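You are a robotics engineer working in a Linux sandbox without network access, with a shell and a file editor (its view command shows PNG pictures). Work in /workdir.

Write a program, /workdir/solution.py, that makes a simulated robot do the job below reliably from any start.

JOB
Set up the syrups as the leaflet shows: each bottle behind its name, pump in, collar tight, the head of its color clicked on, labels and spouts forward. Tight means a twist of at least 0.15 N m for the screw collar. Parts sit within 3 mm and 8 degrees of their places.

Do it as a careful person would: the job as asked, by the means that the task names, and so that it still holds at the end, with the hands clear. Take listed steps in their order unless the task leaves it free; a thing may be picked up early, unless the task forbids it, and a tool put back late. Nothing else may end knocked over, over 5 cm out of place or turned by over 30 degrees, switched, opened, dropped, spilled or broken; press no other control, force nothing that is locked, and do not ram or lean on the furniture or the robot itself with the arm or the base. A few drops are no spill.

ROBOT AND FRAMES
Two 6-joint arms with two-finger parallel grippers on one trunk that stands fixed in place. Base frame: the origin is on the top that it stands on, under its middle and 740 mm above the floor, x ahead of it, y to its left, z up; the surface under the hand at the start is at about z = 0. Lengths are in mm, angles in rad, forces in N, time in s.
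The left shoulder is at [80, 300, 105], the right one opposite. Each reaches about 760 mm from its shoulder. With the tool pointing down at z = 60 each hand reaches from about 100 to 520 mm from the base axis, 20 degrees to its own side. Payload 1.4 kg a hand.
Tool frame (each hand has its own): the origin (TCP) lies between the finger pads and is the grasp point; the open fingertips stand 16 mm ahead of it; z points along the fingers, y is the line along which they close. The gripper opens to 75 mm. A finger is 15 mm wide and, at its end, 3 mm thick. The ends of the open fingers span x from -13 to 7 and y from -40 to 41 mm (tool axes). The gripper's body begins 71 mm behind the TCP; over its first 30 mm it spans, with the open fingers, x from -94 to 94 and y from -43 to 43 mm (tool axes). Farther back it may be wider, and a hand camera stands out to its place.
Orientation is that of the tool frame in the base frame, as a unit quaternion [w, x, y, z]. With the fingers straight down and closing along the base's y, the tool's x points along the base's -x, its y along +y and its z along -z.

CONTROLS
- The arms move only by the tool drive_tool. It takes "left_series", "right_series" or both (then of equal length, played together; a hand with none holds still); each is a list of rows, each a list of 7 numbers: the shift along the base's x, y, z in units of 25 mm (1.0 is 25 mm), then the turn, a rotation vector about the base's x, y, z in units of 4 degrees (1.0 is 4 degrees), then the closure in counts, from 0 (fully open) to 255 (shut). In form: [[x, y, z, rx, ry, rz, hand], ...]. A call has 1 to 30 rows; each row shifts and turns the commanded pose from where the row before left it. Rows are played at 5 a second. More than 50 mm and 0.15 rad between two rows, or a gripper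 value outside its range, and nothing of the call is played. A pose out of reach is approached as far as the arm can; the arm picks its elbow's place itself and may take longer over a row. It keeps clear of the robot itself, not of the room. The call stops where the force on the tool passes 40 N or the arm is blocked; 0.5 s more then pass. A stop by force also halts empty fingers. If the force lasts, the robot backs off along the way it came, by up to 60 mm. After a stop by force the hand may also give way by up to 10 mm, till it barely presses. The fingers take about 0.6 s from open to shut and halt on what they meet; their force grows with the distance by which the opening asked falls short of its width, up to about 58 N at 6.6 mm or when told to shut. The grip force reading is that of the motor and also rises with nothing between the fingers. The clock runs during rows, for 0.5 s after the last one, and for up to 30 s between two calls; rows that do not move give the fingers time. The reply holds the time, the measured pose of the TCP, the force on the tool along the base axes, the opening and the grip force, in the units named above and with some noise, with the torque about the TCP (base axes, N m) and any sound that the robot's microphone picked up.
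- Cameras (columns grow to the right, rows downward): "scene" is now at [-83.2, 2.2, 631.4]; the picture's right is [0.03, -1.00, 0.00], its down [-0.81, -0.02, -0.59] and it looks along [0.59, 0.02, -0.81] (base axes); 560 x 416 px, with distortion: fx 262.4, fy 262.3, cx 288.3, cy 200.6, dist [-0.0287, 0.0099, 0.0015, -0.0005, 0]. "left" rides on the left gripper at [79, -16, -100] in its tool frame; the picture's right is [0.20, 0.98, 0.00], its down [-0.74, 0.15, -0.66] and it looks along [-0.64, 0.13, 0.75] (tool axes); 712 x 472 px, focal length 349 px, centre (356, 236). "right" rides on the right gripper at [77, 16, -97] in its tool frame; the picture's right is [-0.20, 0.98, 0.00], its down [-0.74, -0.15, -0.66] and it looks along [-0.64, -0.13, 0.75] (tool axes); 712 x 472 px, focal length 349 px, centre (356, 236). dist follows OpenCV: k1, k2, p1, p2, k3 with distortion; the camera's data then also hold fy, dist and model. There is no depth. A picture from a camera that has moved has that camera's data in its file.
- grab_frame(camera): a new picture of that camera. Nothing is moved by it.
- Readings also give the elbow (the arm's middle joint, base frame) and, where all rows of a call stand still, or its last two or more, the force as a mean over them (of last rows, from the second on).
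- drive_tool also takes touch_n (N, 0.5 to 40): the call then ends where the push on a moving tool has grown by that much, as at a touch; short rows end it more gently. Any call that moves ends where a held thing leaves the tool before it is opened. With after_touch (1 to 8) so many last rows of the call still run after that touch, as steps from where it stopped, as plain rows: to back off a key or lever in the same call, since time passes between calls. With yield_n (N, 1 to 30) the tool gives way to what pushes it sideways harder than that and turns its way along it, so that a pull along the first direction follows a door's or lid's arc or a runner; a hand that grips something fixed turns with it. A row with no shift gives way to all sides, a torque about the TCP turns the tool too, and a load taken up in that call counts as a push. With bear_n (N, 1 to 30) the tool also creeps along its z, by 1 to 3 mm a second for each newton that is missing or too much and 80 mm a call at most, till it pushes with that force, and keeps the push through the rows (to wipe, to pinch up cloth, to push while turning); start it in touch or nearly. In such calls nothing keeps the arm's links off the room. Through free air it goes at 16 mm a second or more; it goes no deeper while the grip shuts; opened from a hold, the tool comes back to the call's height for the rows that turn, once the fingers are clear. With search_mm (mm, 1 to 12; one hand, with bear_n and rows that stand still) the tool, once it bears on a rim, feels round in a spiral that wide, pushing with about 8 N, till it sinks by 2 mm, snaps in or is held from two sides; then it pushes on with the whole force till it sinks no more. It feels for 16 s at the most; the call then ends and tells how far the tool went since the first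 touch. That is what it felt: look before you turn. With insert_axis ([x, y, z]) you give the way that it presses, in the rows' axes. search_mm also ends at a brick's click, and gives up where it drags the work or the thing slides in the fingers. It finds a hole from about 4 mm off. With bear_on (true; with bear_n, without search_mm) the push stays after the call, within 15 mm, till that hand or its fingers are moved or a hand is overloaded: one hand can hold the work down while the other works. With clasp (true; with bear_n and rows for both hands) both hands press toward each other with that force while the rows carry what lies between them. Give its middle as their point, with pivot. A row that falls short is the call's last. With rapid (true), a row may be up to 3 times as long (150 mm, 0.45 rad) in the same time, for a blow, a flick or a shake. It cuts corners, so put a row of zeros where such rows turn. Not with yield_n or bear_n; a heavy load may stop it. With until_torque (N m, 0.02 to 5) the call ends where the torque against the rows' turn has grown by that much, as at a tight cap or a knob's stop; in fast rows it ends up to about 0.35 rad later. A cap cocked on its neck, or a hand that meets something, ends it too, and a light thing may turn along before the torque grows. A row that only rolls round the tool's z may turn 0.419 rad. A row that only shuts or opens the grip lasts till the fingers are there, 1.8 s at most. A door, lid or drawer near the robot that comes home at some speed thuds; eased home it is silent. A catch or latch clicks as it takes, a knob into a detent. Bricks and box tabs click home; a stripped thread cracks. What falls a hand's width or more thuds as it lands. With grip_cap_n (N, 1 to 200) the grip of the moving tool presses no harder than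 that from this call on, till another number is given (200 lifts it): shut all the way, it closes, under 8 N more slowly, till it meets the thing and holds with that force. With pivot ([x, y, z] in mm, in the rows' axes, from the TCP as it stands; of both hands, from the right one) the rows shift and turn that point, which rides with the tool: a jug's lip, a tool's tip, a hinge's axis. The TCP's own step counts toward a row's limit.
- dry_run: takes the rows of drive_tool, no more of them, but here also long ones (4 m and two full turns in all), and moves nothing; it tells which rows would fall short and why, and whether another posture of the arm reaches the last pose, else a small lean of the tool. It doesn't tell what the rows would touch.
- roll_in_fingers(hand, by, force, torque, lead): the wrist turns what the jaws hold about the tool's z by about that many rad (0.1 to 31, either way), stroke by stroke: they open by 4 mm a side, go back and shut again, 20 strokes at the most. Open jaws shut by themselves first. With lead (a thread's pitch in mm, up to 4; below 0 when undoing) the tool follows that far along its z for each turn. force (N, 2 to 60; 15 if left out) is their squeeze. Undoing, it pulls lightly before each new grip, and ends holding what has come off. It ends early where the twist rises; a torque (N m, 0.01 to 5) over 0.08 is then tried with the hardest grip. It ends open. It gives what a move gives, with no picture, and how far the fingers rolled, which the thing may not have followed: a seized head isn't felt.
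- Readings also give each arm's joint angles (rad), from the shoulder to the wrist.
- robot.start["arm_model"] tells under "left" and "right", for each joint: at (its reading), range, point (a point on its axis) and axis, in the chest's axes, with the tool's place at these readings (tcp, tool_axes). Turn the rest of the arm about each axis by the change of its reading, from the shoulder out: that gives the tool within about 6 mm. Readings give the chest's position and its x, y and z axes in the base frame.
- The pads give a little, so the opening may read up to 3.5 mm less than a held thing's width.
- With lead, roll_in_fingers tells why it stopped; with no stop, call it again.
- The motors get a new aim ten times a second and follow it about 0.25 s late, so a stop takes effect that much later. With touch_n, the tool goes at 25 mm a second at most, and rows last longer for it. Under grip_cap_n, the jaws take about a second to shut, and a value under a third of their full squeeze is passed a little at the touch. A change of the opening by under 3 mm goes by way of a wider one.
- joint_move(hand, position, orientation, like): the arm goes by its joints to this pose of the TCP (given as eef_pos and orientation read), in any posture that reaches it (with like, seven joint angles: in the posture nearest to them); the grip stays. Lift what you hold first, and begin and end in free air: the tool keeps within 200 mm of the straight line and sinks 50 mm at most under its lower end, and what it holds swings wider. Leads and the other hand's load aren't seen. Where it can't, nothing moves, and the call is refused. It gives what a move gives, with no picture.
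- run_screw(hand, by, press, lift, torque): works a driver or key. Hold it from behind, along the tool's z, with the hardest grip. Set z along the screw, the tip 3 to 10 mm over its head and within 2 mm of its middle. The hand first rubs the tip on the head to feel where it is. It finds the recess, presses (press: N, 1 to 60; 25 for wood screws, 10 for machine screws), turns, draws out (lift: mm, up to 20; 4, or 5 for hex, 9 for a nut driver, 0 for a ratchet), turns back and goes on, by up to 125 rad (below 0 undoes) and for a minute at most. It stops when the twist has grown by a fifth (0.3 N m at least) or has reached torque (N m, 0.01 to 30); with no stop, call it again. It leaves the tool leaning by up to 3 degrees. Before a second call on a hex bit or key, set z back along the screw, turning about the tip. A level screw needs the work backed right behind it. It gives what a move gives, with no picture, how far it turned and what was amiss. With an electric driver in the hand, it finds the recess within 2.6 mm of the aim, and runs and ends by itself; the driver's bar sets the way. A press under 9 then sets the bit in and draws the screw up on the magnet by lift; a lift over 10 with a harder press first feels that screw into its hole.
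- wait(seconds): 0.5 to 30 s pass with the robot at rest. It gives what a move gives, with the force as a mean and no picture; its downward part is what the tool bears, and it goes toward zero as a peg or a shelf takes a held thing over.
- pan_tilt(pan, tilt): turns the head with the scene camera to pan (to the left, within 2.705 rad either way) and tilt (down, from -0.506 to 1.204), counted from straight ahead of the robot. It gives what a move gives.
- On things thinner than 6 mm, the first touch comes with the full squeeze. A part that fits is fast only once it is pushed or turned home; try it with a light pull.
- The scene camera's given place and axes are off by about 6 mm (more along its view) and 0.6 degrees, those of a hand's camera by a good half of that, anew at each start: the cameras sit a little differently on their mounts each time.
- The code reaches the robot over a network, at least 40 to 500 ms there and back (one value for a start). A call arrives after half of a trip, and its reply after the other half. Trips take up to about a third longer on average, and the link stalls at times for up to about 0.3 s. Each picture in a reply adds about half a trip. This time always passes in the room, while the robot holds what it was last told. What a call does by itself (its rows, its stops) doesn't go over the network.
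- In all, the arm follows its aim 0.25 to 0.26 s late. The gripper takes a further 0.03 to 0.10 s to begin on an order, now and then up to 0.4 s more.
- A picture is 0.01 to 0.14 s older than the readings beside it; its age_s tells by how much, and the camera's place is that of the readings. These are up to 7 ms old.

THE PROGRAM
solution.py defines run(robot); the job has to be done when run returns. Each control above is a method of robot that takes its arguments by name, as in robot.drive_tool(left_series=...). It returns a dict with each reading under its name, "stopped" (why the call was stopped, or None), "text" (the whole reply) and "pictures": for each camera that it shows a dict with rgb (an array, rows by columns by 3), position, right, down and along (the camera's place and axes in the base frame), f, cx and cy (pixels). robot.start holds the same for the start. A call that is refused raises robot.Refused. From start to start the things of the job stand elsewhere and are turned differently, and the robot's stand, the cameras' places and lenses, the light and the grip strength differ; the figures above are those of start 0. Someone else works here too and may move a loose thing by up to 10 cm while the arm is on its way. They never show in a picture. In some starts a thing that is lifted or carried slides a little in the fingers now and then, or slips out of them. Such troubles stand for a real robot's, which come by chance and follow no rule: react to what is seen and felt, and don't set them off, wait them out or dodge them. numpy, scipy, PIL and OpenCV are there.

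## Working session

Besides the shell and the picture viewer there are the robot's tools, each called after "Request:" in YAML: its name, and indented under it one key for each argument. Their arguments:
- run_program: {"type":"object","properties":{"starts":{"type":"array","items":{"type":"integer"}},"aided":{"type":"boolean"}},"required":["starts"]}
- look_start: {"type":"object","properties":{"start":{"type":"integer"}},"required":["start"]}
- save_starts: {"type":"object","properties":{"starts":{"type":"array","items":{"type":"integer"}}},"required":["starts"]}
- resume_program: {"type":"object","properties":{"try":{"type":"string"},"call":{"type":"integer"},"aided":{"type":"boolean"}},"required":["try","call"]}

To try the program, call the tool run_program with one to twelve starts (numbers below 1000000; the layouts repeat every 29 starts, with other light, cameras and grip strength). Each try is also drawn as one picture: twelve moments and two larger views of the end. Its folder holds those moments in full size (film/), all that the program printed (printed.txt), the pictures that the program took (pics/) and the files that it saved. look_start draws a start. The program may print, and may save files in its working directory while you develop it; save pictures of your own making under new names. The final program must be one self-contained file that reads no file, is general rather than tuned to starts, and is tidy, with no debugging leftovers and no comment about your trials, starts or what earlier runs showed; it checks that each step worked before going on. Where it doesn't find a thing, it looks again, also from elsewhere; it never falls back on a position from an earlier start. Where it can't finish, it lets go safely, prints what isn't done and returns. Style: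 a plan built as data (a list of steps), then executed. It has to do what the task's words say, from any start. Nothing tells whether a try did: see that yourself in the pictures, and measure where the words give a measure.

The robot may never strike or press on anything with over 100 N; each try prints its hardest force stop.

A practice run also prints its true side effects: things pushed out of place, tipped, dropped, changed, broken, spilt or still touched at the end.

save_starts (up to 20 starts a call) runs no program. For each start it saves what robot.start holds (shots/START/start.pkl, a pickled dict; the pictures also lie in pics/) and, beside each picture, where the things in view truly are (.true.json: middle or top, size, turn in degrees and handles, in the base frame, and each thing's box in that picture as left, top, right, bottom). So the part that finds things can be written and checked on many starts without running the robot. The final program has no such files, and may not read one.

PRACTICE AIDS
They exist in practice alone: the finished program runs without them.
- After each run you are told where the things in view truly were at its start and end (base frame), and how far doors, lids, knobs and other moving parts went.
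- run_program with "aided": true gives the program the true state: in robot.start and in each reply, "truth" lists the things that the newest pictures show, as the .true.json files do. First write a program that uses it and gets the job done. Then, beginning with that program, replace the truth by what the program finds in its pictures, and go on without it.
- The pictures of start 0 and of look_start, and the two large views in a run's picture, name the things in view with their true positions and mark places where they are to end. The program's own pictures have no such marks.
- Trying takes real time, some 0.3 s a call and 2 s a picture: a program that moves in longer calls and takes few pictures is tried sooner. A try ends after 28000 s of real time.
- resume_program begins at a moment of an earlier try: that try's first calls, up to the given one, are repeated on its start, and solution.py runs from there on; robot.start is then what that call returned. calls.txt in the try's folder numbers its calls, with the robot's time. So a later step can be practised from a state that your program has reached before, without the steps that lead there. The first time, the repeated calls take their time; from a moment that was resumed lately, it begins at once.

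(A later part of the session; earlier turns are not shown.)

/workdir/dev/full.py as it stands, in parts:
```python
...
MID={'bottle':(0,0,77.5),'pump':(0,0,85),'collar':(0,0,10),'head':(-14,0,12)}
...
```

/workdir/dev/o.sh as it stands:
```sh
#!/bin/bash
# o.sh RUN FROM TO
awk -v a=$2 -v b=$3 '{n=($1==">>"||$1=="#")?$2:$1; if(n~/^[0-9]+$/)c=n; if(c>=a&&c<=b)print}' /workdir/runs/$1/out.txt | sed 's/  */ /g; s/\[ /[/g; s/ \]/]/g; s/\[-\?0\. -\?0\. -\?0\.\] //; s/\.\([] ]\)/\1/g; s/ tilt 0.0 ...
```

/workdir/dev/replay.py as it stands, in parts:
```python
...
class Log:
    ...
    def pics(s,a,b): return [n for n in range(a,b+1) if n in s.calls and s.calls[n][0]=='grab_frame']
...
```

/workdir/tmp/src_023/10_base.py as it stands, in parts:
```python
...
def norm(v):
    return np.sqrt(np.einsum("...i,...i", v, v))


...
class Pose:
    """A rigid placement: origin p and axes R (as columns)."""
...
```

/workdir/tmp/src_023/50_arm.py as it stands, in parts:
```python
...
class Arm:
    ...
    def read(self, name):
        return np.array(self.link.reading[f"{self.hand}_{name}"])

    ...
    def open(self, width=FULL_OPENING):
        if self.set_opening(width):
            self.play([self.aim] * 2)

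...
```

```bash
cd /workdir; cat > tmp/mv.py <<'E'
exec(open('/workdir/dev/replay.py').read())
for run in sys.argv[1:]:
    L=Log(run);last={};print('==',run);ev=[]
    for n in L.pics(60,3000):
        for t in L.calls[n][2].get('truth') or []:
            if t['name'].endswith(('head','bottle','rack','stand','holder','leaflet')):
                c=np.array(t['centre']);k=t['name']
                if k in last and norm(c-last[k])>6 and abs(c[2]-last[k][2])<3 and (c[2]<20 or 'head' not in k and c[2]<80): ev.append((n,'TRUE',k,last[k].round(),c.round()))
                last[k]=c
    prev={}
    for S in L.states:
        for d in S['things']:
            if d['flavour'] and d['host'] is None:
                k=d['flavour']+d['kind'];p=Pose(*d['local'])(MID[d['kind']])
                if k in prev and norm(p-prev[k])>7: ev.append((S['call'],'mine',k,prev[k].round(),p.round()))
                prev[k]=p
    for e in sorted(ev,key=lambda e:e[0]): print(*e)
E
python tmp/mv.py 023_start35 023_start53 023_start85 023_start45; dev/o.sh 023_start85 1270 1420 | grep -v ' aim \|confirm' | cut -c1-140
```

```text
== 023_start35
61 TRUE pump head [154. -62.  12.] [112.  30.  12.]
61 TRUE pump head [112.  30.  12.] [  96. -135.   12.]
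61 TRUE pump head [  96. -135.   12.] [177.  47.  12.]
63 TRUE pump head [177.  47.  12.] [154. -62.  12.]
63 TRUE pump head [154. -62.  12.] [112.  30.  12.]
63 TRUE pump head [112.  30.  12.] [  96. -135.   12.]
63 TRUE pump head [  96. -135.   12.] [177.  47.  12.]
64 TRUE pump head [177.  47.  12.] [154. -62.  12.]
64 TRUE pump head [154. -62.  12.] [112.  30.  12.]
64 TRUE pump head [112.  30.  12.] [  96. -135.   12.]
64 TRUE pump head [  96. -135.   12.] [177.  47.  12.]
67 TRUE pump head [177.  47.  12.] [154. -62.  12.]
67 TRUE pump head [154. -62.  12.] [112.  30.  12.]
67 TRUE pump head [112.  30.  12.] [  96. -135.   12.]
67 TRUE pump head [  96. -135.   12.] [177.  47.  12.]
70 TRUE pump head [177.  47.  12.] [154. -62.  12.]
70 TRUE pump head [154. -62.  12.] [112.  30.  12.]
70 TRUE pump head [112.  30.  12.] [  96. -135.   12.]
70 TRUE pump head [  96. -135.   12.] [177.  47.  12.]
75 TRUE pump head [177.  47.  12.] [154. -62.  12.]
75 TRUE pump head [154. -62.  12.] [112.  30.  12.]
75 TRUE pump head [112.  30.  12.] [  96. -135.   12.]
75 TRUE pump head [  96. -135.   12.] [177.  47.  12.]
76 mine lavenderhead [165.  49.  12.] [164.  59.  12.]
77 TRUE pump head [177.  47.  12.] [154. -62.  12.]
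77 TRUE pump head [154. -62.  12.] [112.  30.  12.]
77 TRUE pump head [112.  30.  12.] [  96. -135.   12.]
77 TRUE pump head [  96. -135.   12.] [177.  47.  12.]
80 TRUE pump head [177.  47.  12.] [154. -62.  12.]
80 TRUE pump head [154. -62.  12.] [112.  30.  12.]
80 TRUE pump head [112.  30.  12.] [  96. -135.   12.]
80 TRUE pump head [  96. -135.   12.] [177.  47.  12.]
81 TRUE pump head [177.  47.  12.] [154. -62.  12.]
81 TRUE pump head [154. -62.  12.] [112.  30.  12.]
81 TRUE pump head [112.  30.  12.] [  96. -135.   12.]
81 TRUE pump head [  96. -135.   12.] [177.  47.  12.]
83 TRUE pump head [177.  47.  12.] [154. -62.  12.]
83 TRUE pump head [154. -62.  12.] [112.  30.  12.]
83 TRUE pump head [112.  30.  12.] [  96. -135.   12.]
83 TRUE pump head [  96. -135.   12.] [177.  47.  12.]
84 TRUE pump head [177.  47.  12.] [154. -62.  12.]
84 TRUE pump head [154. -62.  12.] [112.  30.  12.]
84 TRUE pump head [112.  30.  12.] [  96. -135.   12.]
84 TRUE pump head [  96. -135.   12.] [177.  47.  12.]
106 TRUE pump head [177.  47.  12.] [154. -62.  12.]
106 TRUE pump head [154. -62.  12.] [112.  30.  12.]
106 TRUE pump head [112.  30.  12.] [  96. -135.   12.]
106 TRUE pump head [  96. -135.   12.] [177.  47.  12.]
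107 TRUE pump head [177.  47.  12.] [154. -62.  12.]
107 TRUE pump head [154. -62.  12.] [112.  30.  12.]
107 TRUE pump head [112.  30.  12.] [  96. -135.   12.]
107 TRUE pump head [  96. -135.   12.] [177.  47.  12.]
108 TRUE pump head [177.  47.  12.] [154. -62.  12.]
108 TRUE pump head [154. -62.  12.] [112.  30.  12.]
108 TRUE pump head [112.  30.  12.] [  96. -135.   12.]
108 TRUE pump head [  96. -135.   12.] [177.  47.  12.]
110 TRUE pump head [177.  47.  12.] [154. -62.  12.]
110 TRUE pump head [154. -62.  12.] [112.  30.  12.]
110 TRUE pump head [112.  30.  12.] [  96. -135.   12.]
110 TRUE pump head [  96. -135.   12.] [177.  47.  12.]
113 TRUE pump head [177.  47.  12.] [154. -62.  12.]
113 TRUE pump head [154. -62.  12.] [112.  30.  12.]
113 TRUE pump head [112.  30.  12.] [  96. -135.   12.]
113 TRUE pump head [  96. -135.   12.] [177.  47.  12.]
117 TRUE pump head [177.  47.  12.] [154. -62.  12.]
117 TRUE pump head [154. -62.  12.] [112.  30.  12.]
117 TRUE pump head [112.  30.  12.] [  96. -135.   12.]
117 TRUE pump head [  96. -135.   12.] [177.  47.  12.]
120 TRUE pump head [177.  47.  12.] [154. -62.  12.]
120 TRUE pump head [154. -62.  12.] [112.  30.  12.]
120 TRUE pump head [112.  30.  12.] [  96. -135.   12.]
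120 TRUE pump head [  96. -135.   12.] [177.  47.  12.]
121 TRUE pump head [177.  47.  12.] [154. -62.  12.]
121 TRUE pump head [154. -62.  12.] [112.  30.  12.]
121 TRUE pump head [112.  30.  12.] [  96. -135.   12.]
121 TRUE pump head [  96. -135.   12.] [177.  47.  12.]
124 TRUE pump head [177.  47.  12.] [154. -62.  12.]
124 TRUE pump head [154. -62.  12.] [112.  30.  12.]
124 TRUE pump head [112.  30.  12.] [  96. -135.   12.]
124 TRUE pump head [  96. -135.   12.] [177.  47.  12.]
125 TRUE pump head [177.  47.  12.] [154. -62.  12.]
125 TRUE pump head [154. -62.  12.] [112.  30.  12.]
125 TRUE pump head [112.  30.  12.] [  96. -135.   12.]
125 TRUE pump head [  96. -135.   12.] [177.  47.  12.]
146 TRUE pump head [177.  47.  12.] [154. -62.  12.]
146 TRUE pump head [154. -62.  12.] [112.  30.  12.]
146 TRUE pump head [112.  30.  12.] [  96. -135.   12.]
146 TRUE pump head [  96. -135.   12.] [177.  47.  12.]
147 TRUE pump head [177.  47.  12.] [154. -62.  12.]
147 TRUE pump head [154. -62.  12.] [112.  30.  12.]
147 TRUE pump head [112.  30.  12.] [  96. -135.   12.]
147 TRUE pump head [  96. -135.   12.] [177.  47.  12.]
148 TRUE pump head [177.  47.  12.] [154. -62.  12.]
148 TRUE pump head [154. -62.  12.] [112.  30.  12.]
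148 TRUE pump head [112.  30.  12.] [  96. -135.   12.]
148 TRUE pump head [  96. -135.   12.] [177.  47.  12.]
150 TRUE pump head [177.  47.  12.] [154. -62.  12.]
150 TRUE pump head [154. -62.  12.] [112.  30.  12.]
150 TRUE pump head [112.  30.  12.] [  96. -135.   12.]
150 TRUE pump head [  96. -135.   12.] [177.  47.  12.]
152 TRUE pump head [177.  47.  12.] [154. -62.  12.]
152 TRUE pump head [154. -62.  12.] [112.  30.  12.]
152 TRUE pump head [112.  30.  12.] [  96. -135.   12.]
152 TRUE pump head [  96. -135.   12.] [177.  47.  12.]
157 TRUE pump head [177.  47.  12.] [154. -62.  12.]
157 TRUE pump head [154. -62.  12.] [112.  30.  12.]
157 TRUE pump head [112.  30.  12.] [  96. -135.   12.]
157 TRUE pump head [  96. -135.   12.] [177.  47.  12.]
160 TRUE pump head [177.  47.  12.] [154. -62.  12.]
160 TRUE pump head [154. -62.  12.] [112.  30.  12.]
160 TRUE pump head [112.  30.  12.] [  96. -135.   12.]
160 TRUE pump head [  96. -135.   12.] [177.  47.  12.]
161 TRUE pump head [177.  47.  12.] [154. -62.  12.]
161 TRUE pump head [154. -62.  12.] [112.  30.  12.]
161 TRUE pump head [112.  30.  12.] [  96. -135.   12.]
161 TRUE pump head [  96. -135.   12.] [177.  47.  12.]
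164 TRUE pump head [177.  47.  12.] [154. -62.  12.]
164 TRUE pump head [154. -62.  12.] [112.  30.  12.]
164 TRUE pump head [112.  30.  12.] [  96. -135.   12.]
164 TRUE pump head [  96. -135.   12.] [177.  47.  12.]
165 TRUE pump head [177.  47.  12.] [154. -62.  12.]
165 TRUE pump head [154. -62.  12.] [112.  30.  12.]
165 TRUE pump head [112.  30.  12.] [  96. -135.   12.]
165 TRUE pump head [  96. -135.   12.] [177.  47.  12.]
187 TRUE pump head [177.  47.  12.] [154. -62.  12.]
187 TRUE pump head [154. -62.  12.] [112.  30.  12.]
187 TRUE pump head [112.  30.  12.] [  96. -135.   12.]
187 TRUE pump head [  96. -135.   12.] [177.  47.  12.]
188 TRUE pump head [177.  47.  12.] [154. -62.  12.]
188 TRUE pump head [154. -62.  12.] [112.  30.  12.]
188 TRUE pump head [112.  30.  12.] [  96. -135.   12.]
188 TRUE pump head [  96. -135.   12.] [177.  47.  12.]
189 TRUE pump head [177.  47.  12.] [154. -62.  12.]
189 TRUE pump head [154. -62.  12.] [112.  30.  12.]
189 TRUE pump head [112.  30.  12.] [  96. -135.   12.]
189 TRUE pump head [  96. -135.   12.] [177.  47.  12.]
191 TRUE pump head [177.  47.  12.] [154. -62.  12.]
191 TRUE pump head [154. -62.  12.] [112.  30.  12.]
191 TRUE pump head [112.  30.  12.] [  96. -135.   12.]
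191 TRUE pump head [  96. -135.   12.] [177.  47.  12.]
194 TRUE pump head [177.  47.  12.] [154. -62.  12.]
194 TRUE pump head [154. -62.  12.] [112.  30.  12.]
194 TRUE pump head [112.  30.  12.] [  96. -135.   12.]
194 TRUE pump head [  96. -135.   12.] [177.  47.  12.]
199 TRUE pump head [177.  47.  12.] [154. -62.  12.]
199 TRUE pump head [154. -62.  12.] [112.  30.  12.]
199 TRUE pump head [112.  30.  12.] [  96. -135.   12.]
199 TRUE pump head [  96. -135.   12.] [177.  47.  12.]
202 TRUE pump head [177.  47.  12.] [154. -62.  12.]
202 TRUE pump head [154. -62.  12.] [112.  30.  12.]
202 TRUE pump head [112.  30.  12.] [  96. -135.   12.]
202 TRUE pump head [  96. -135.   12.] [177.  47.  12.]
203 TRUE pump head [177.  47.  12.] [154. -62.  12.]
203 TRUE pump head [154. -62.  12.] [112.  30.  12.]
203 TRUE pump head [112.  30.  12.] [  96. -135.   12.]
203 TRUE pump head [  96. -135.   12.] [177.  47.  12.]
206 TRUE pump head [177.  47.  12.] [154. -62.  12.]
206 TRUE pump head [154. -62.  12.] [112.  30.  12.]
206 TRUE pump head [112.  30.  12.] [  96. -135.   12.]
206 TRUE pump head [  96. -135.   12.] [177.  47.  12.]
207 TRUE pump head [177.  47.  12.] [154. -62.  12.]
207 TRUE pump head [154. -62.  12.] [112.  30.  12.]
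207 TRUE pump head [112.  30.  12.] [  96. -135.   12.]
207 TRUE pump head [  96. -135.   12.] [177.  47.  12.]
228 TRUE pump head [177.  47.  12.] [154. -62.  12.]
228 TRUE pump head [154. -62.  12.] [112.  30.  12.]
228 TRUE pump head [112.  30.  12.] [  96. -135.   12.]
228 TRUE pump head [  96. -135.   12.] [177.  47.  12.]
229 TRUE pump head [177.  47.  12.] [154. -62.  12.]
229 TRUE pump head [154. -62.  12.] [112.  30.  12.]
229 TRUE pump head [112.  30.  12.] [  96. -135.   12.]
229 TRUE pump head [  96. -135.   12.] [177.  47.  12.]
232 TRUE pump head [177.  47.  12.] [154. -62.  12.]
232 TRUE pump head [154. -62.  12.] [112.  30.  12.]
232 TRUE pump head [112.  30.  12.] [  96. -135.   12.]
232 TRUE pump head [  96. -135.   12.] [177.  47.  12.]
234 TRUE pump head [177.  47.  12.] [154. -62.  12.]
234 TRUE pump head [154. -62.  12.] [112.  30.  12.]
234 TRUE pump head [112.  30.  12.] [  96. -135.   12.]
234 TRUE pump head [  96. -135.   12.] [177.  47.  12.]
236 TRUE pump head [177.  47.  12.] [154. -62.  12.]
236 TRUE pump head [154. -62.  12.] [112.  30.  12.]
236 TRUE pump head [112.  30.  12.] [  96. -135.   12.]
236 TRUE pump head [  96. -135.   12.] [177.  47.  12.]
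237 mine lavenderhead [164.  59.  12.] [166.  44.  12.]
239 TRUE pump head [177.  47.  12.] [154. -62.  12.]
239 TRUE pump head [154. -62.  12.] [112.  30.  12.]
239 TRUE pump head [112.  30.  12.] [  96. -135.   12.]
239 TRUE pump head [  96. -135.   12.] [177.  47.  12.]
241 TRUE pump head [177.  47.  12.] [154. -62.  12.]
241 TRUE pump head [154. -62.  12.] [112.  30.  12.]
241 TRUE pump head [112.  30.  12.] [  96. -135.   12.]
241 TRUE pump head [  96. -135.   12.] [177.  47.  12.]
243 TRUE pump head [177.  47.  12.] [154. -62.  12.]
243 TRUE pump head [154. -62.  12.] [112.  30.  12.]
243 TRUE pump head [112.  30.  12.] [  96. -135.   12.]
243 TRUE pump head [  96. -135.   12.] [177.  47.  12.]
245 TRUE pump head [177.  47.  12.] [154. -62.  12.]
245 TRUE pump head [154. -62.  12.] [112.  30.  12.]
245 TRUE pump head [112.  30.  12.] [  96. -135.   12.]
245 TRUE pump head [  96. -135.   12.] [177.  47.  12.]
249 TRUE pump head [177.  47.  12.] [154. -62.  12.]
249 TRUE pump head [154. -62.  12.] [112.  30.  12.]
249 TRUE pump head [112.  30.  12.] [  96. -135.   12.]
249 TRUE pump head [  96. -135.   12.] [177.  47.  12.]
252 TRUE pump head [177.  47.  12.] [154. -62.  12.]
252 TRUE pump head [154. -62.  12.] [112.  30.  12.]
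252 TRUE pump head [112.  30.  12.] [  96. -135.   12.]
252 TRUE pump head [  96. -135.   12.] [177.  47.  12.]
260 TRUE pump head [177.  47.  12.] [154. -62.  12.]
260 TRUE pump head [154. -62.  12.] [112.  30.  12.]
260 TRUE pump head [112.  30.  12.] [  96. -135.   12.]
260 TRUE pump head [  96. -135.   12.] [177.  47.  12.]
262 TRUE pump head [177.  47.  12.] [154. -62.  12.]
262 TRUE pump head [154. -62.  12.] [112.  30.  12.]
262 TRUE pump head [112.  30.  12.] [  96. -135.   12.]
262 TRUE pump head [  96. -135.   12.] [177.  47.  12.]
263 mine lavenderhead [166.  44.  12.] [167.  51.  12.]
265 TRUE pump head [177.  47.  12.] [154. -62.  12.]
265 TRUE pump head [154. -62.  12.] [112.  30.  12.]
265 TRUE pump head [112.  30.  12.] [  96. -135.   12.]
265 TRUE pump head [  96. -135.   12.] [177.  47.  12.]
267 TRUE pump head [177.  47.  12.] [154. -62.  12.]
267 TRUE pump head [154. -62.  12.] [112.  30.  12.]
267 TRUE pump head [112.  30.  12.] [  96. -135.   12.]
267 TRUE pump head [  96. -135.   12.] [177.  47.  12.]
268 mine minthead [  84. -133.   12.] [  90. -140.   12.]
270 TRUE pump head [177.  47.  12.] [154. -62.  12.]
270 TRUE pump head [154. -62.  12.] [112.  30.  12.]
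270 TRUE pump head [112.  30.  12.] [  96. -135.   12.]
270 TRUE pump head [  96. -135.   12.] [177.  47.  12.]
272 TRUE pump head [177.  47.  12.] [154. -62.  12.]
272 TRUE pump head [154. -62.  12.] [112.  30.  12.]
272 TRUE pump head [112.  30.  12.] [  96. -135.   12.]
272 TRUE pump head [  96. -135.   12.] [177.  47.  12.]
274 TRUE pump head [177.  47.  12.] [154. -62.  12.]
274 TRUE pump head [154. -62.  12.] [112.  30.  12.]
274 TRUE pump head [112.  30.  12.] [  96. -135.   12.]
274 TRUE pump head [  96. -135.   12.] [177.  47.  12.]
275 TRUE pump head [177.  47.  12.] [154. -62.  12.]
275 TRUE pump head [154. -62.  12.] [112.  30.  12.]
275 TRUE pump head [112.  30.  12.] [  96. -135.   12.]
275 TRUE pump head [  96. -135.   12.] [177.  47.  12.]
276 mine minthead [  90. -140.   12.] [  82. -135.   12.]
277 TRUE pump head [177.  47.  12.] [154. -62.  12.]
277 TRUE pump head [154. -62.  12.] [112.  30.  12.]
277 TRUE pump head [112.  30.  12.] [  96. -135.   12.]
277 TRUE pump head [  96. -135.   12.] [177.  47.  12.]
278 TRUE pump head [177.  47.  12.] [154. -62.  12.]
278 TRUE pump head [154. -62.  12.] [112.  30.  12.]
278 TRUE pump head [112.  30.  12.] [  96. -135.   12.]
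278 TRUE pump head [  96. -135.   12.] [177.  47.  12.]
279 TRUE pump head [177.  47.  12.] [154. -62.  12.]
279 TRUE pump head [154. -62.  12.] [112.  30.  12.]
279 TRUE pump head [112.  30.  12.] [  96. -135.   12.]
279 TRUE pump head [  96. -135.   12.] [177.  47.  12.]
282 TRUE pump head [177.  47.  12.] [154. -62.  12.]
282 TRUE pump head [154. -62.  12.] [112.  30.  12.]
282 TRUE pump head [112.  30.  12.] [  96. -135.   12.]
282 TRUE pump head [  96. -135.   12.] [177.  47.  12.]
285 TRUE pump head [177.  47.  12.] [154. -62.  12.]
285 TRUE pump head [154. -62.  12.] [112.  30.  12.]
285 TRUE pump head [112.  30.  12.] [  96. -135.   12.]
285 TRUE pump head [  96. -135.   12.] [177.  47.  12.]
289 TRUE pump head [177.  47.  12.] [154. -62.  12.]
289 TRUE pump head [154. -62.  12.] [112.  30.  12.]
289 TRUE pump head [112.  30.  12.] [  96. -135.   12.]
289 TRUE pump head [  96. -135.   12.] [177.  47.  12.]
292 TRUE pump head [177.  47.  12.] [154. -62.  12.]
292 TRUE pump head [154. -62.  12.] [112.  30.  12.]
292 TRUE pump head [112.  30.  12.] [  96. -135.   12.]
292 TRUE pump head [  96. -135.   12.] [177.  47.  12.]
293 TRUE pump head [177.  47.  12.] [154. -62.  12.]
293 TRUE pump head [154. -62.  12.] [112.  30.  12.]
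293 TRUE pump head [112.  30.  12.] [  96. -135.   12.]
293 TRUE pump head [  96. -135.   12.] [177.  47.  12.]
< truncated lines 278-2783 >
... -42.  12.]
724 TRUE pump head [274. -42.  12.] [ 257. -177.   12.]
724 TRUE pump head [ 257. -177.   12.] [ 163. -123.   12.]
724 TRUE pump head [ 163. -123.   12.] [ 257. -283.   12.]
724 TRUE pump head [ 257. -283.   12.] [274. -42.  12.]
727 TRUE pump head [274. -42.  12.] [ 257. -177.   12.]
727 TRUE pump head [ 257. -177.   12.] [ 163. -123.   12.]
727 TRUE pump head [ 163. -123.   12.] [ 257. -283.   12.]
727 TRUE pump head [ 257. -283.   12.] [274. -42.  12.]
732 TRUE pump head [274. -42.  12.] [ 257. -177.   12.]
732 TRUE pump head [ 257. -177.   12.] [ 163. -123.   12.]
736 TRUE pump head [274. -42.  12.] [ 257. -177.   12.]
736 TRUE pump head [ 257. -177.   12.] [ 163. -123.   12.]
737 TRUE pump head [274. -42.  12.] [ 257. -177.   12.]
737 TRUE pump head [ 257. -177.   12.] [ 163. -123.   12.]
739 TRUE pump head [274. -42.  12.] [ 257. -177.   12.]
739 TRUE pump head [ 257. -177.   12.] [ 163. -123.   12.]
740 TRUE pump head [274. -42.  12.] [ 257. -177.   12.]
740 TRUE pump head [ 257. -177.   12.] [ 163. -123.   12.]
756 TRUE pump head [274. -42.  12.] [ 257. -177.   12.]
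756 TRUE pump head [ 257. -177.   12.] [ 163. -123.   12.]
756 TRUE pump head [ 163. -123.   12.] [ 323. -448.   12.]
756 TRUE pump head [ 323. -448.   12.] [274. -42.  12.]
761 TRUE pump head [274. -42.  12.] [ 257. -177.   12.]
761 TRUE pump head [ 257. -177.   12.] [ 163. -123.   12.]
761 TRUE pump head [ 163. -123.   12.] [ 323. -448.   12.]
761 TRUE pump head [ 323. -448.   12.] [274. -42.  12.]
762 TRUE pump head [274. -42.  12.] [ 257. -177.   12.]
762 TRUE pump head [ 257. -177.   12.] [ 163. -123.   12.]
762 TRUE pump head [ 163. -123.   12.] [ 323. -448.   12.]
762 TRUE pump head [ 323. -448.   12.] [274. -42.  12.]
825 TRUE pump head [274. -42.  12.] [ 257. -177.   12.]
825 TRUE pump head [ 257. -177.   12.] [ 163. -123.   12.]
825 TRUE pump head [ 163. -123.   12.] [ 323. -448.   12.]
825 TRUE pump head [ 323. -448.   12.] [274. -42.  12.]
826 TRUE pump head [274. -42.  12.] [ 257. -177.   12.]
826 TRUE pump head [ 257. -177.   12.] [ 163. -123.   12.]
826 TRUE pump head [ 163. -123.   12.] [ 323. -448.   12.]
826 TRUE pump head [ 323. -448.   12.] [274. -42.  12.]
826 mine minthead [ 252. -275.   12.] [ 316. -440.   12.]
827 TRUE pump head [274. -42.  12.] [ 163. -123.   12.]
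827 TRUE pump head [ 163. -123.   12.] [ 323. -448.   12.]
827 TRUE pump head [ 323. -448.   12.] [274. -42.  12.]
832 TRUE pump head [274. -42.  12.] [ 257. -177.   12.]
832 TRUE pump head [ 257. -177.   12.] [ 163. -123.   12.]
832 TRUE pump head [ 163. -123.   12.] [ 323. -448.   12.]
832 TRUE pump head [ 323. -448.   12.] [274. -42.  12.]
834 TRUE pump head [274. -42.  12.] [ 257. -177.   12.]
834 TRUE pump head [ 257. -177.   12.] [ 163. -123.   12.]
834 TRUE pump head [ 163. -123.   12.] [ 323. -448.   12.]
838 TRUE pump head [ 163. -123.   12.] [ 323. -448.   12.]
838 TRUE pump head [ 323. -448.   12.] [274. -42.  12.]
844 TRUE pump head [ 163. -123.   12.] [ 323. -448.   12.]
844 TRUE pump head [ 323. -448.   12.] [274. -42.  12.]
845 TRUE pump head [ 163. -123.   12.] [ 323. -448.   12.]
845 TRUE pump head [ 323. -448.   12.] [274. -42.  12.]
847 TRUE pump head [ 163. -123.   12.] [ 323. -448.   12.]
847 TRUE pump head [ 323. -448.   12.] [274. -42.  12.]
848 TRUE pump head [ 163. -123.   12.] [ 323. -448.   12.]
848 TRUE pump head [ 323. -448.   12.] [274. -42.  12.]
864 TRUE pump head [274. -42.  12.] [ 358. -367.   12.]
864 TRUE pump head [ 358. -367.   12.] [ 163. -123.   12.]
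864 TRUE pump head [ 163. -123.   12.] [ 323. -448.   12.]
864 TRUE pump head [ 323. -448.   12.] [274. -42.  12.]
870 TRUE pump head [274. -42.  12.] [ 358. -367.   12.]
870 TRUE pump head [ 358. -367.   12.] [ 163. -123.   12.]
870 TRUE pump head [ 163. -123.   12.] [ 323. -448.   12.]
870 TRUE pump head [ 323. -448.   12.] [274. -42.  12.]
871 TRUE pump head [274. -42.  12.] [ 358. -367.   12.]
871 TRUE pump head [ 358. -367.   12.] [ 163. -123.   12.]
871 TRUE pump head [ 163. -123.   12.] [ 323. -448.   12.]
871 TRUE pump head [ 323. -448.   12.] [274. -42.  12.]
916 TRUE pump head [274. -42.  12.] [ 358. -367.   12.]
916 TRUE pump head [ 358. -367.   12.] [ 163. -123.   12.]
916 TRUE pump head [ 163. -123.   12.] [ 323. -448.   12.]
916 TRUE pump head [ 323. -448.   12.] [274. -42.  12.]
917 TRUE pump head [274. -42.  12.] [ 358. -367.   12.]
917 TRUE pump head [ 358. -367.   12.] [ 163. -123.   12.]
917 TRUE pump head [ 163. -123.   12.] [ 323. -448.   12.]
917 TRUE pump head [ 323. -448.   12.] [274. -42.  12.]
917 mine lemonhead [ 253. -168.   12.] [ 356. -360.   12.]
918 TRUE pump head [274. -42.  12.] [ 358. -367.   12.]
918 TRUE pump head [ 358. -367.   12.] [ 323. -448.   12.]
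918 TRUE pump head [ 323. -448.   12.] [274. -42.  12.]
920 TRUE pump head [274. -42.  12.] [ 358. -367.   12.]
920 TRUE pump head [ 358. -367.   12.] [ 323. -448.   12.]
920 TRUE pump head [ 323. -448.   12.] [274. -42.  12.]
924 TRUE pump head [274. -42.  12.] [ 358. -367.   12.]
924 TRUE pump head [ 358. -367.   12.] [ 323. -448.   12.]
924 TRUE pump head [ 323. -448.   12.] [274. -42.  12.]
925 TRUE pump head [274. -42.  12.] [ 358. -367.   12.]
925 TRUE pump head [ 358. -367.   12.] [ 323. -448.   12.]
969 TRUE pump head [ 323. -448.   12.] [ 358. -367.   12.]
969 TRUE pump head [ 358. -367.   12.] [ 323. -448.   12.]
970 TRUE pump head [ 323. -448.   12.] [ 358. -367.   12.]
970 TRUE pump head [ 358. -367.   12.] [ 323. -448.   12.]
971 TRUE pump head [ 323. -448.   12.] [ 358. -367.   12.]
971 TRUE pump head [ 358. -367.   12.] [ 163. -123.   12.]
971 TRUE pump head [ 163. -123.   12.] [ 323. -448.   12.]
973 TRUE pump head [ 323. -448.   12.] [ 358. -367.   12.]
973 TRUE pump head [ 358. -367.   12.] [ 163. -123.   12.]
973 TRUE pump head [ 163. -123.   12.] [ 323. -448.   12.]
977 TRUE pump head [ 323. -448.   12.] [ 358. -367.   12.]
977 TRUE pump head [ 358. -367.   12.] [ 163. -123.   12.]
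977 TRUE pump head [ 163. -123.   12.] [ 323. -448.   12.]
978 TRUE pump head [ 323. -448.   12.] [ 358. -367.   12.]
978 TRUE pump head [ 358. -367.   12.] [ 163. -123.   12.]
978 TRUE pump head [ 163. -123.   12.] [ 323. -448.   12.]
1013 TRUE pump head [ 323. -448.   12.] [ 358. -367.   12.]
1013 TRUE pump head [ 358. -367.   12.] [ 163. -123.   12.]
1013 TRUE pump head [ 163. -123.   12.] [ 323. -448.   12.]
1014 TRUE pump head [ 323. -448.   12.] [ 358. -367.   12.]
1014 TRUE pump head [ 358. -367.   12.] [ 163. -123.   12.]
1014 TRUE pump head [ 163. -123.   12.] [ 323. -448.   12.]
1017 TRUE pump head [ 323. -448.   12.] [ 358. -367.   12.]
1017 TRUE pump head [ 358. -367.   12.] [ 163. -123.   12.]
1017 TRUE pump head [ 163. -123.   12.] [ 323. -448.   12.]
1017 TRUE pump head [ 323. -448.   12.] [274. -42.  12.]
1020 TRUE pump head [274. -42.  12.] [ 358. -367.   12.]
1020 TRUE pump head [ 358. -367.   12.] [ 163. -123.   12.]
1020 TRUE pump head [ 163. -123.   12.] [ 323. -448.   12.]
1020 TRUE pump head [ 323. -448.   12.] [274. -42.  12.]
1023 TRUE pump head [274. -42.  12.] [ 358. -367.   12.]
1023 TRUE pump head [ 358. -367.   12.] [ 163. -123.   12.]
1023 TRUE pump head [ 163. -123.   12.] [ 323. -448.   12.]
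1023 TRUE pump head [ 323. -448.   12.] [274. -42.  12.]
1025 TRUE pump head [274. -42.  12.] [ 358. -367.   12.]
1025 TRUE pump head [ 358. -367.   12.] [ 163. -123.   12.]
1025 TRUE pump head [ 163. -123.   12.] [ 323. -448.   12.]
1025 TRUE pump head [ 323. -448.   12.] [274. -42.  12.]
1030 TRUE pump head [274. -42.  12.] [ 358. -367.   12.]
1030 TRUE pump head [ 358. -367.   12.] [ 163. -123.   12.]
1030 TRUE pump head [ 163. -123.   12.] [ 323. -448.   12.]
1030 TRUE pump head [ 323. -448.   12.] [274. -42.  12.]
1033 TRUE pump head [274. -42.  12.] [ 358. -367.   12.]
1033 TRUE pump head [ 358. -367.   12.] [ 163. -123.   12.]
1033 TRUE pump head [ 163. -123.   12.] [ 323. -448.   12.]
1033 TRUE pump head [ 323. -448.   12.] [274. -42.  12.]
1035 TRUE pump head [274. -42.  12.] [ 358. -367.   12.]
1035 TRUE pump head [ 358. -367.   12.] [ 163. -123.   12.]
1035 TRUE pump head [ 163. -123.   12.] [ 323. -448.   12.]
1035 TRUE pump head [ 323. -448.   12.] [274. -42.  12.]
1037 TRUE pump head [274. -42.  12.] [ 358. -367.   12.]
1037 TRUE pump head [ 358. -367.   12.] [ 163. -123.   12.]
1037 TRUE pump head [ 163. -123.   12.] [ 323. -448.   12.]
1037 TRUE pump head [ 323. -448.   12.] [274. -42.  12.]
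1039 TRUE pump head [274. -42.  12.] [ 358. -367.   12.]
1039 TRUE pump head [ 358. -367.   12.] [ 163. -123.   12.]
1039 TRUE pump head [ 163. -123.   12.] [ 323. -448.   12.]
1039 TRUE pump head [ 323. -448.   12.] [274. -42.  12.]
1041 TRUE pump head [274. -42.  12.] [ 358. -367.   12.]
1041 TRUE pump head [ 358. -367.   12.] [ 163. -123.   12.]
1041 TRUE pump head [ 163. -123.   12.] [ 323. -448.   12.]
1041 TRUE pump head [ 323. -448.   12.] [274. -42.  12.]
1043 TRUE pump head [274. -42.  12.] [ 358. -367.   12.]
1043 TRUE pump head [ 358. -367.   12.] [ 163. -123.   12.]
1043 TRUE pump head [ 163. -123.   12.] [ 323. -448.   12.]
1043 TRUE pump head [ 323. -448.   12.] [274. -42.  12.]
1045 TRUE pump head [274. -42.  12.] [ 358. -367.   12.]
1045 TRUE pump head [ 358. -367.   12.] [ 163. -123.   12.]
1045 TRUE pump head [ 163. -123.   12.] [ 323. -448.   12.]
1045 TRUE pump head [ 323. -448.   12.] [274. -42.  12.]
1046 TRUE pump head [274. -42.  12.] [ 358. -367.   12.]
1046 TRUE pump head [ 358. -367.   12.] [ 163. -123.   12.]
1046 TRUE pump head [ 163. -123.   12.] [ 323. -448.   12.]
1046 TRUE pump head [ 323. -448.   12.] [274. -42.  12.]
1050 TRUE pump head [274. -42.  12.] [ 358. -367.   12.]
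1050 TRUE pump head [ 358. -367.   12.] [ 163. -123.   12.]
1050 TRUE pump head [ 163. -123.   12.] [ 323. -448.   12.]
1050 TRUE pump head [ 323. -448.   12.] [292.  41.  12.]
1051 mine lavenderhead [270. -33.  12.] [285.  46.  12.]
1052 TRUE pump head [292.  41.  12.] [ 358. -367.   12.]
1052 TRUE pump head [ 358. -367.   12.] [ 163. -123.   12.]
1052 TRUE pump head [ 163. -123.   12.] [ 323. -448.   12.]
1052 TRUE pump head [ 323. -448.   12.] [292.  41.  12.]
1054 TRUE pump head [292.  41.  12.] [ 358. -367.   12.]
1054 TRUE pump head [ 358. -367.   12.] [ 163. -123.   12.]
1054 TRUE pump head [ 163. -123.   12.] [ 323. -448.   12.]
1054 TRUE pump head [ 323. -448.   12.] [292.  41.  12.]
1056 TRUE pump head [292.  41.  12.] [ 358. -367.   12.]
1056 TRUE pump head [ 358. -367.   12.] [ 163. -123.   12.]
1056 TRUE pump head [ 163. -123.   12.] [ 323. -448.   12.]
1056 TRUE pump head [ 323. -448.   12.] [292.  41.  12.]
1060 TRUE pump head [292.  41.  12.] [ 358. -367.   12.]
1060 TRUE pump head [ 358. -367.   12.] [ 163. -123.   12.]
1062 TRUE pump head [ 358. -367.   12.] [ 163. -123.   12.]
1063 TRUE pump head [ 358. -367.   12.] [ 163. -123.   12.]
1065 TRUE pump head [ 358. -367.   12.] [ 163. -123.   12.]
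1066 TRUE pump head [ 358. -367.   12.] [ 163. -123.   12.]
1085 TRUE pump head [ 358. -367.   12.] [ 163. -123.   12.]
1086 TRUE pump head [ 358. -367.   12.] [ 163. -123.   12.]
1087 TRUE pump head [ 358. -367.   12.] [ 163. -123.   12.]
1089 TRUE pump head [292.  41.  12.] [ 358. -367.   12.]
1089 TRUE pump head [ 358. -367.   12.] [ 163. -123.   12.]
1091 TRUE pump head [292.  41.  12.] [ 358. -367.   12.]
1091 TRUE pump head [ 358. -367.   12.] [ 163. -123.   12.]
1095 TRUE pump head [292.  41.  12.] [ 358. -367.   12.]
1098 TRUE pump head [292.  41.  12.] [ 358. -367.   12.]
1099 TRUE pump head [292.  41.  12.] [ 358. -367.   12.]
1101 TRUE pump head [292.  41.  12.] [ 358. -367.   12.]
1102 TRUE pump head [292.  41.  12.] [ 358. -367.   12.]
1119 TRUE pump head [292.  41.  12.] [ 358. -367.   12.]
1120 TRUE pump head [292.  41.  12.] [ 358. -367.   12.]
1121 TRUE pump head [292.  41.  12.] [ 358. -367.   12.]
1123 TRUE pump head [292.  41.  12.] [ 358. -367.   12.]
1125 TRUE pump head [292.  41.  12.] [ 358. -367.   12.]
 1271 front lemon bottle 8.5 doubt 2 [err [-14.9 -3.8 -0.5] yaw 9/7]
 1271 close_on collar left [368 77 180] h-1 t31
 1283 closed 34.6 [0.4 0.2 -1.1] [0.6 0.2 0.2]
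 1284 swing left [368 77 179] h-9 t31 w 34.6 lag [-0.2 1.7 -1.4] [0.5 -0.1 0.5] [4.1 -4 3.4] [0.06, 0.03, 0.09]
 1291 front lemon bottle -0.5 doubt 2 [err [-14.9 -2.8 -0.5] yaw -0/-1]
 1295 front lemon head -8.1 doubt 0 [err [-14.7 -0.8 0] tilt 0.0/1.0 yaw -8/-7]
 1295 over seat lemon head -0.3 [err [-14.7 -0.8 0] tilt 0.0/1.0 yaw -8/-7]
 1295 close_on lemon head left [368 78 225] h-18 t39
 1302 closed 24.3 [3 0.2 0.7] [-0.3 -0.2 -0.1]
 1303 swing left [370 77 226] h-10 t40 w 24.3 lag [-0.5 -0.4 0.5] [-0 -0.3 -0.3] [0.3 2.1 0.5] [-0.02, -0.01, -0.11]
 1310 front lemon bottle 7.5 doubt 2 [err [-14.9 -3.8 -0.5] yaw 8/7]
 1310 close_on collar left [368 77 180] h-2 t31
 1319 closed 35.1 [1.4 0.2 -1.8] [0.9 0.2 0.4]
 1320 swing left [370 77 178] h-9 t31 w 35.1 lag [0.9 1.2 1.2] [0.2 -0.2 0.5] [3.3 -3.2 5.4] [0.05, 0.09, 0.15]
 1327 front lemon bottle 0.5 doubt 2 [err [-14.9 -2.8 -0.5] yaw 0/0]
 1331 front lemon head -6.5 doubt 0 [err [-15.8 -1.2 0] tilt 0.0/1.0 yaw -7/-6]
 1331 over seat lemon head 0.0 [err [-15.8 -1.2 0] tilt 0.0/1.0 yaw -7/-6]
 1331 close_on lemon head left [368 78 225] h-17 t39
 1339 closed 24.3 [1.5 0 -0.8] [0.1 0.2 0.1]
 1340 swing left [367 78 224] h-10 t38 w 24.4 lag [-2.5 0.8 -1.8] [0.1 0.6 -0.2] [-3.4 4 0.1] [-0.06, -0.02, -0.06]
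 1348 front lemon bottle 7.5 doubt 2 [err [-13.9 -2.8 -0.5] yaw 8/7]
 1348 close_on collar left [368 77 180] h-2 t31
 1359 closed 34.5 [1.1 0.4 0] [-0.1 -0.2 -0]
 1360 swing left [369 78 180] h-9 t31 w 34.5 lag [0.5 0.8 -1.2] [0.4 0.2 0.3] [4.9 -5 3.2] [0.04, -0.02, 0.07]
 1367 front lemon bottle -0.0 doubt 1 [err [-12.9 -3.8 -0.5] yaw -0/0]
 1371 front lemon head -6.5 doubt 2 [err [-13.8 -2.2 0] tilt 0.0/1.0 yaw -7/-6]
 1371 over seat lemon head 0.0 [err [-13.8 -2.2 0] tilt 0.0/1.0 yaw -7/-6]
 1371 close_on lemon head left [368 78 225] h-17 t39
 1380 closed 24.2 [0.4 1.9 -1.2] [-0.1 0.3 -0]
 1381 swing left [366 79 224] h-10 t39 w 24.2 lag [-2 0.3 -1.9] [0.2 0.2 -0.2] [-2.4 3.9 0.6] [-0.08, -0.06, -0.14]
Could not see that the lemon spout and label face forward: the head does not come to sit right.
>> 1384 t=2825 cpu=318 wall=6272 see that the lemon spout and label face forward
 1389 front lemon bottle 6.0 doubt 1 [err [-13.9 -3.8 -0.5] yaw 6/5]
 1389 close_on collar left [368 77 180] h-4 t31
 1399 closed 34.8 [0.5 -0.1 -1.8] [0.2 0.3 0]
 1400 swing left [369 78 178] h-9 t31 w 34.8 lag [0.8 0.5 -1.2] [0.1 -0.2 0.5] [3.9 -3.7 3.7] [0.07, 0.06, 0.12]
 1407 front lemon bottle -0.0 doubt 1 [err [-14.9 -2.8 -0.5] yaw -0/0]
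 1411 front lemon head -4.9 doubt 3 [err [-15.8 -1.6 0] tilt 0.0/1.0 yaw -5/-5]
 1411 over seat lemon head 0.4 [err [-15.8 -1.6 0] tilt 0.0/1.0 yaw -5/-5]
 1411 close_on lemon head left [368 78 225] h-15 t39
 1419 closed 24.1 [0.5 -0.1 -0.2] [0.2 0.4 0.1]
 1420 swing left [368 77 225] h-10 t38 w 24.1 lag [-0.8 -0.6 0.1] [-0.1 0.4 -0.6] [-3.8 3.1 0.2] [-0.07, -0.02, -0.13]
```

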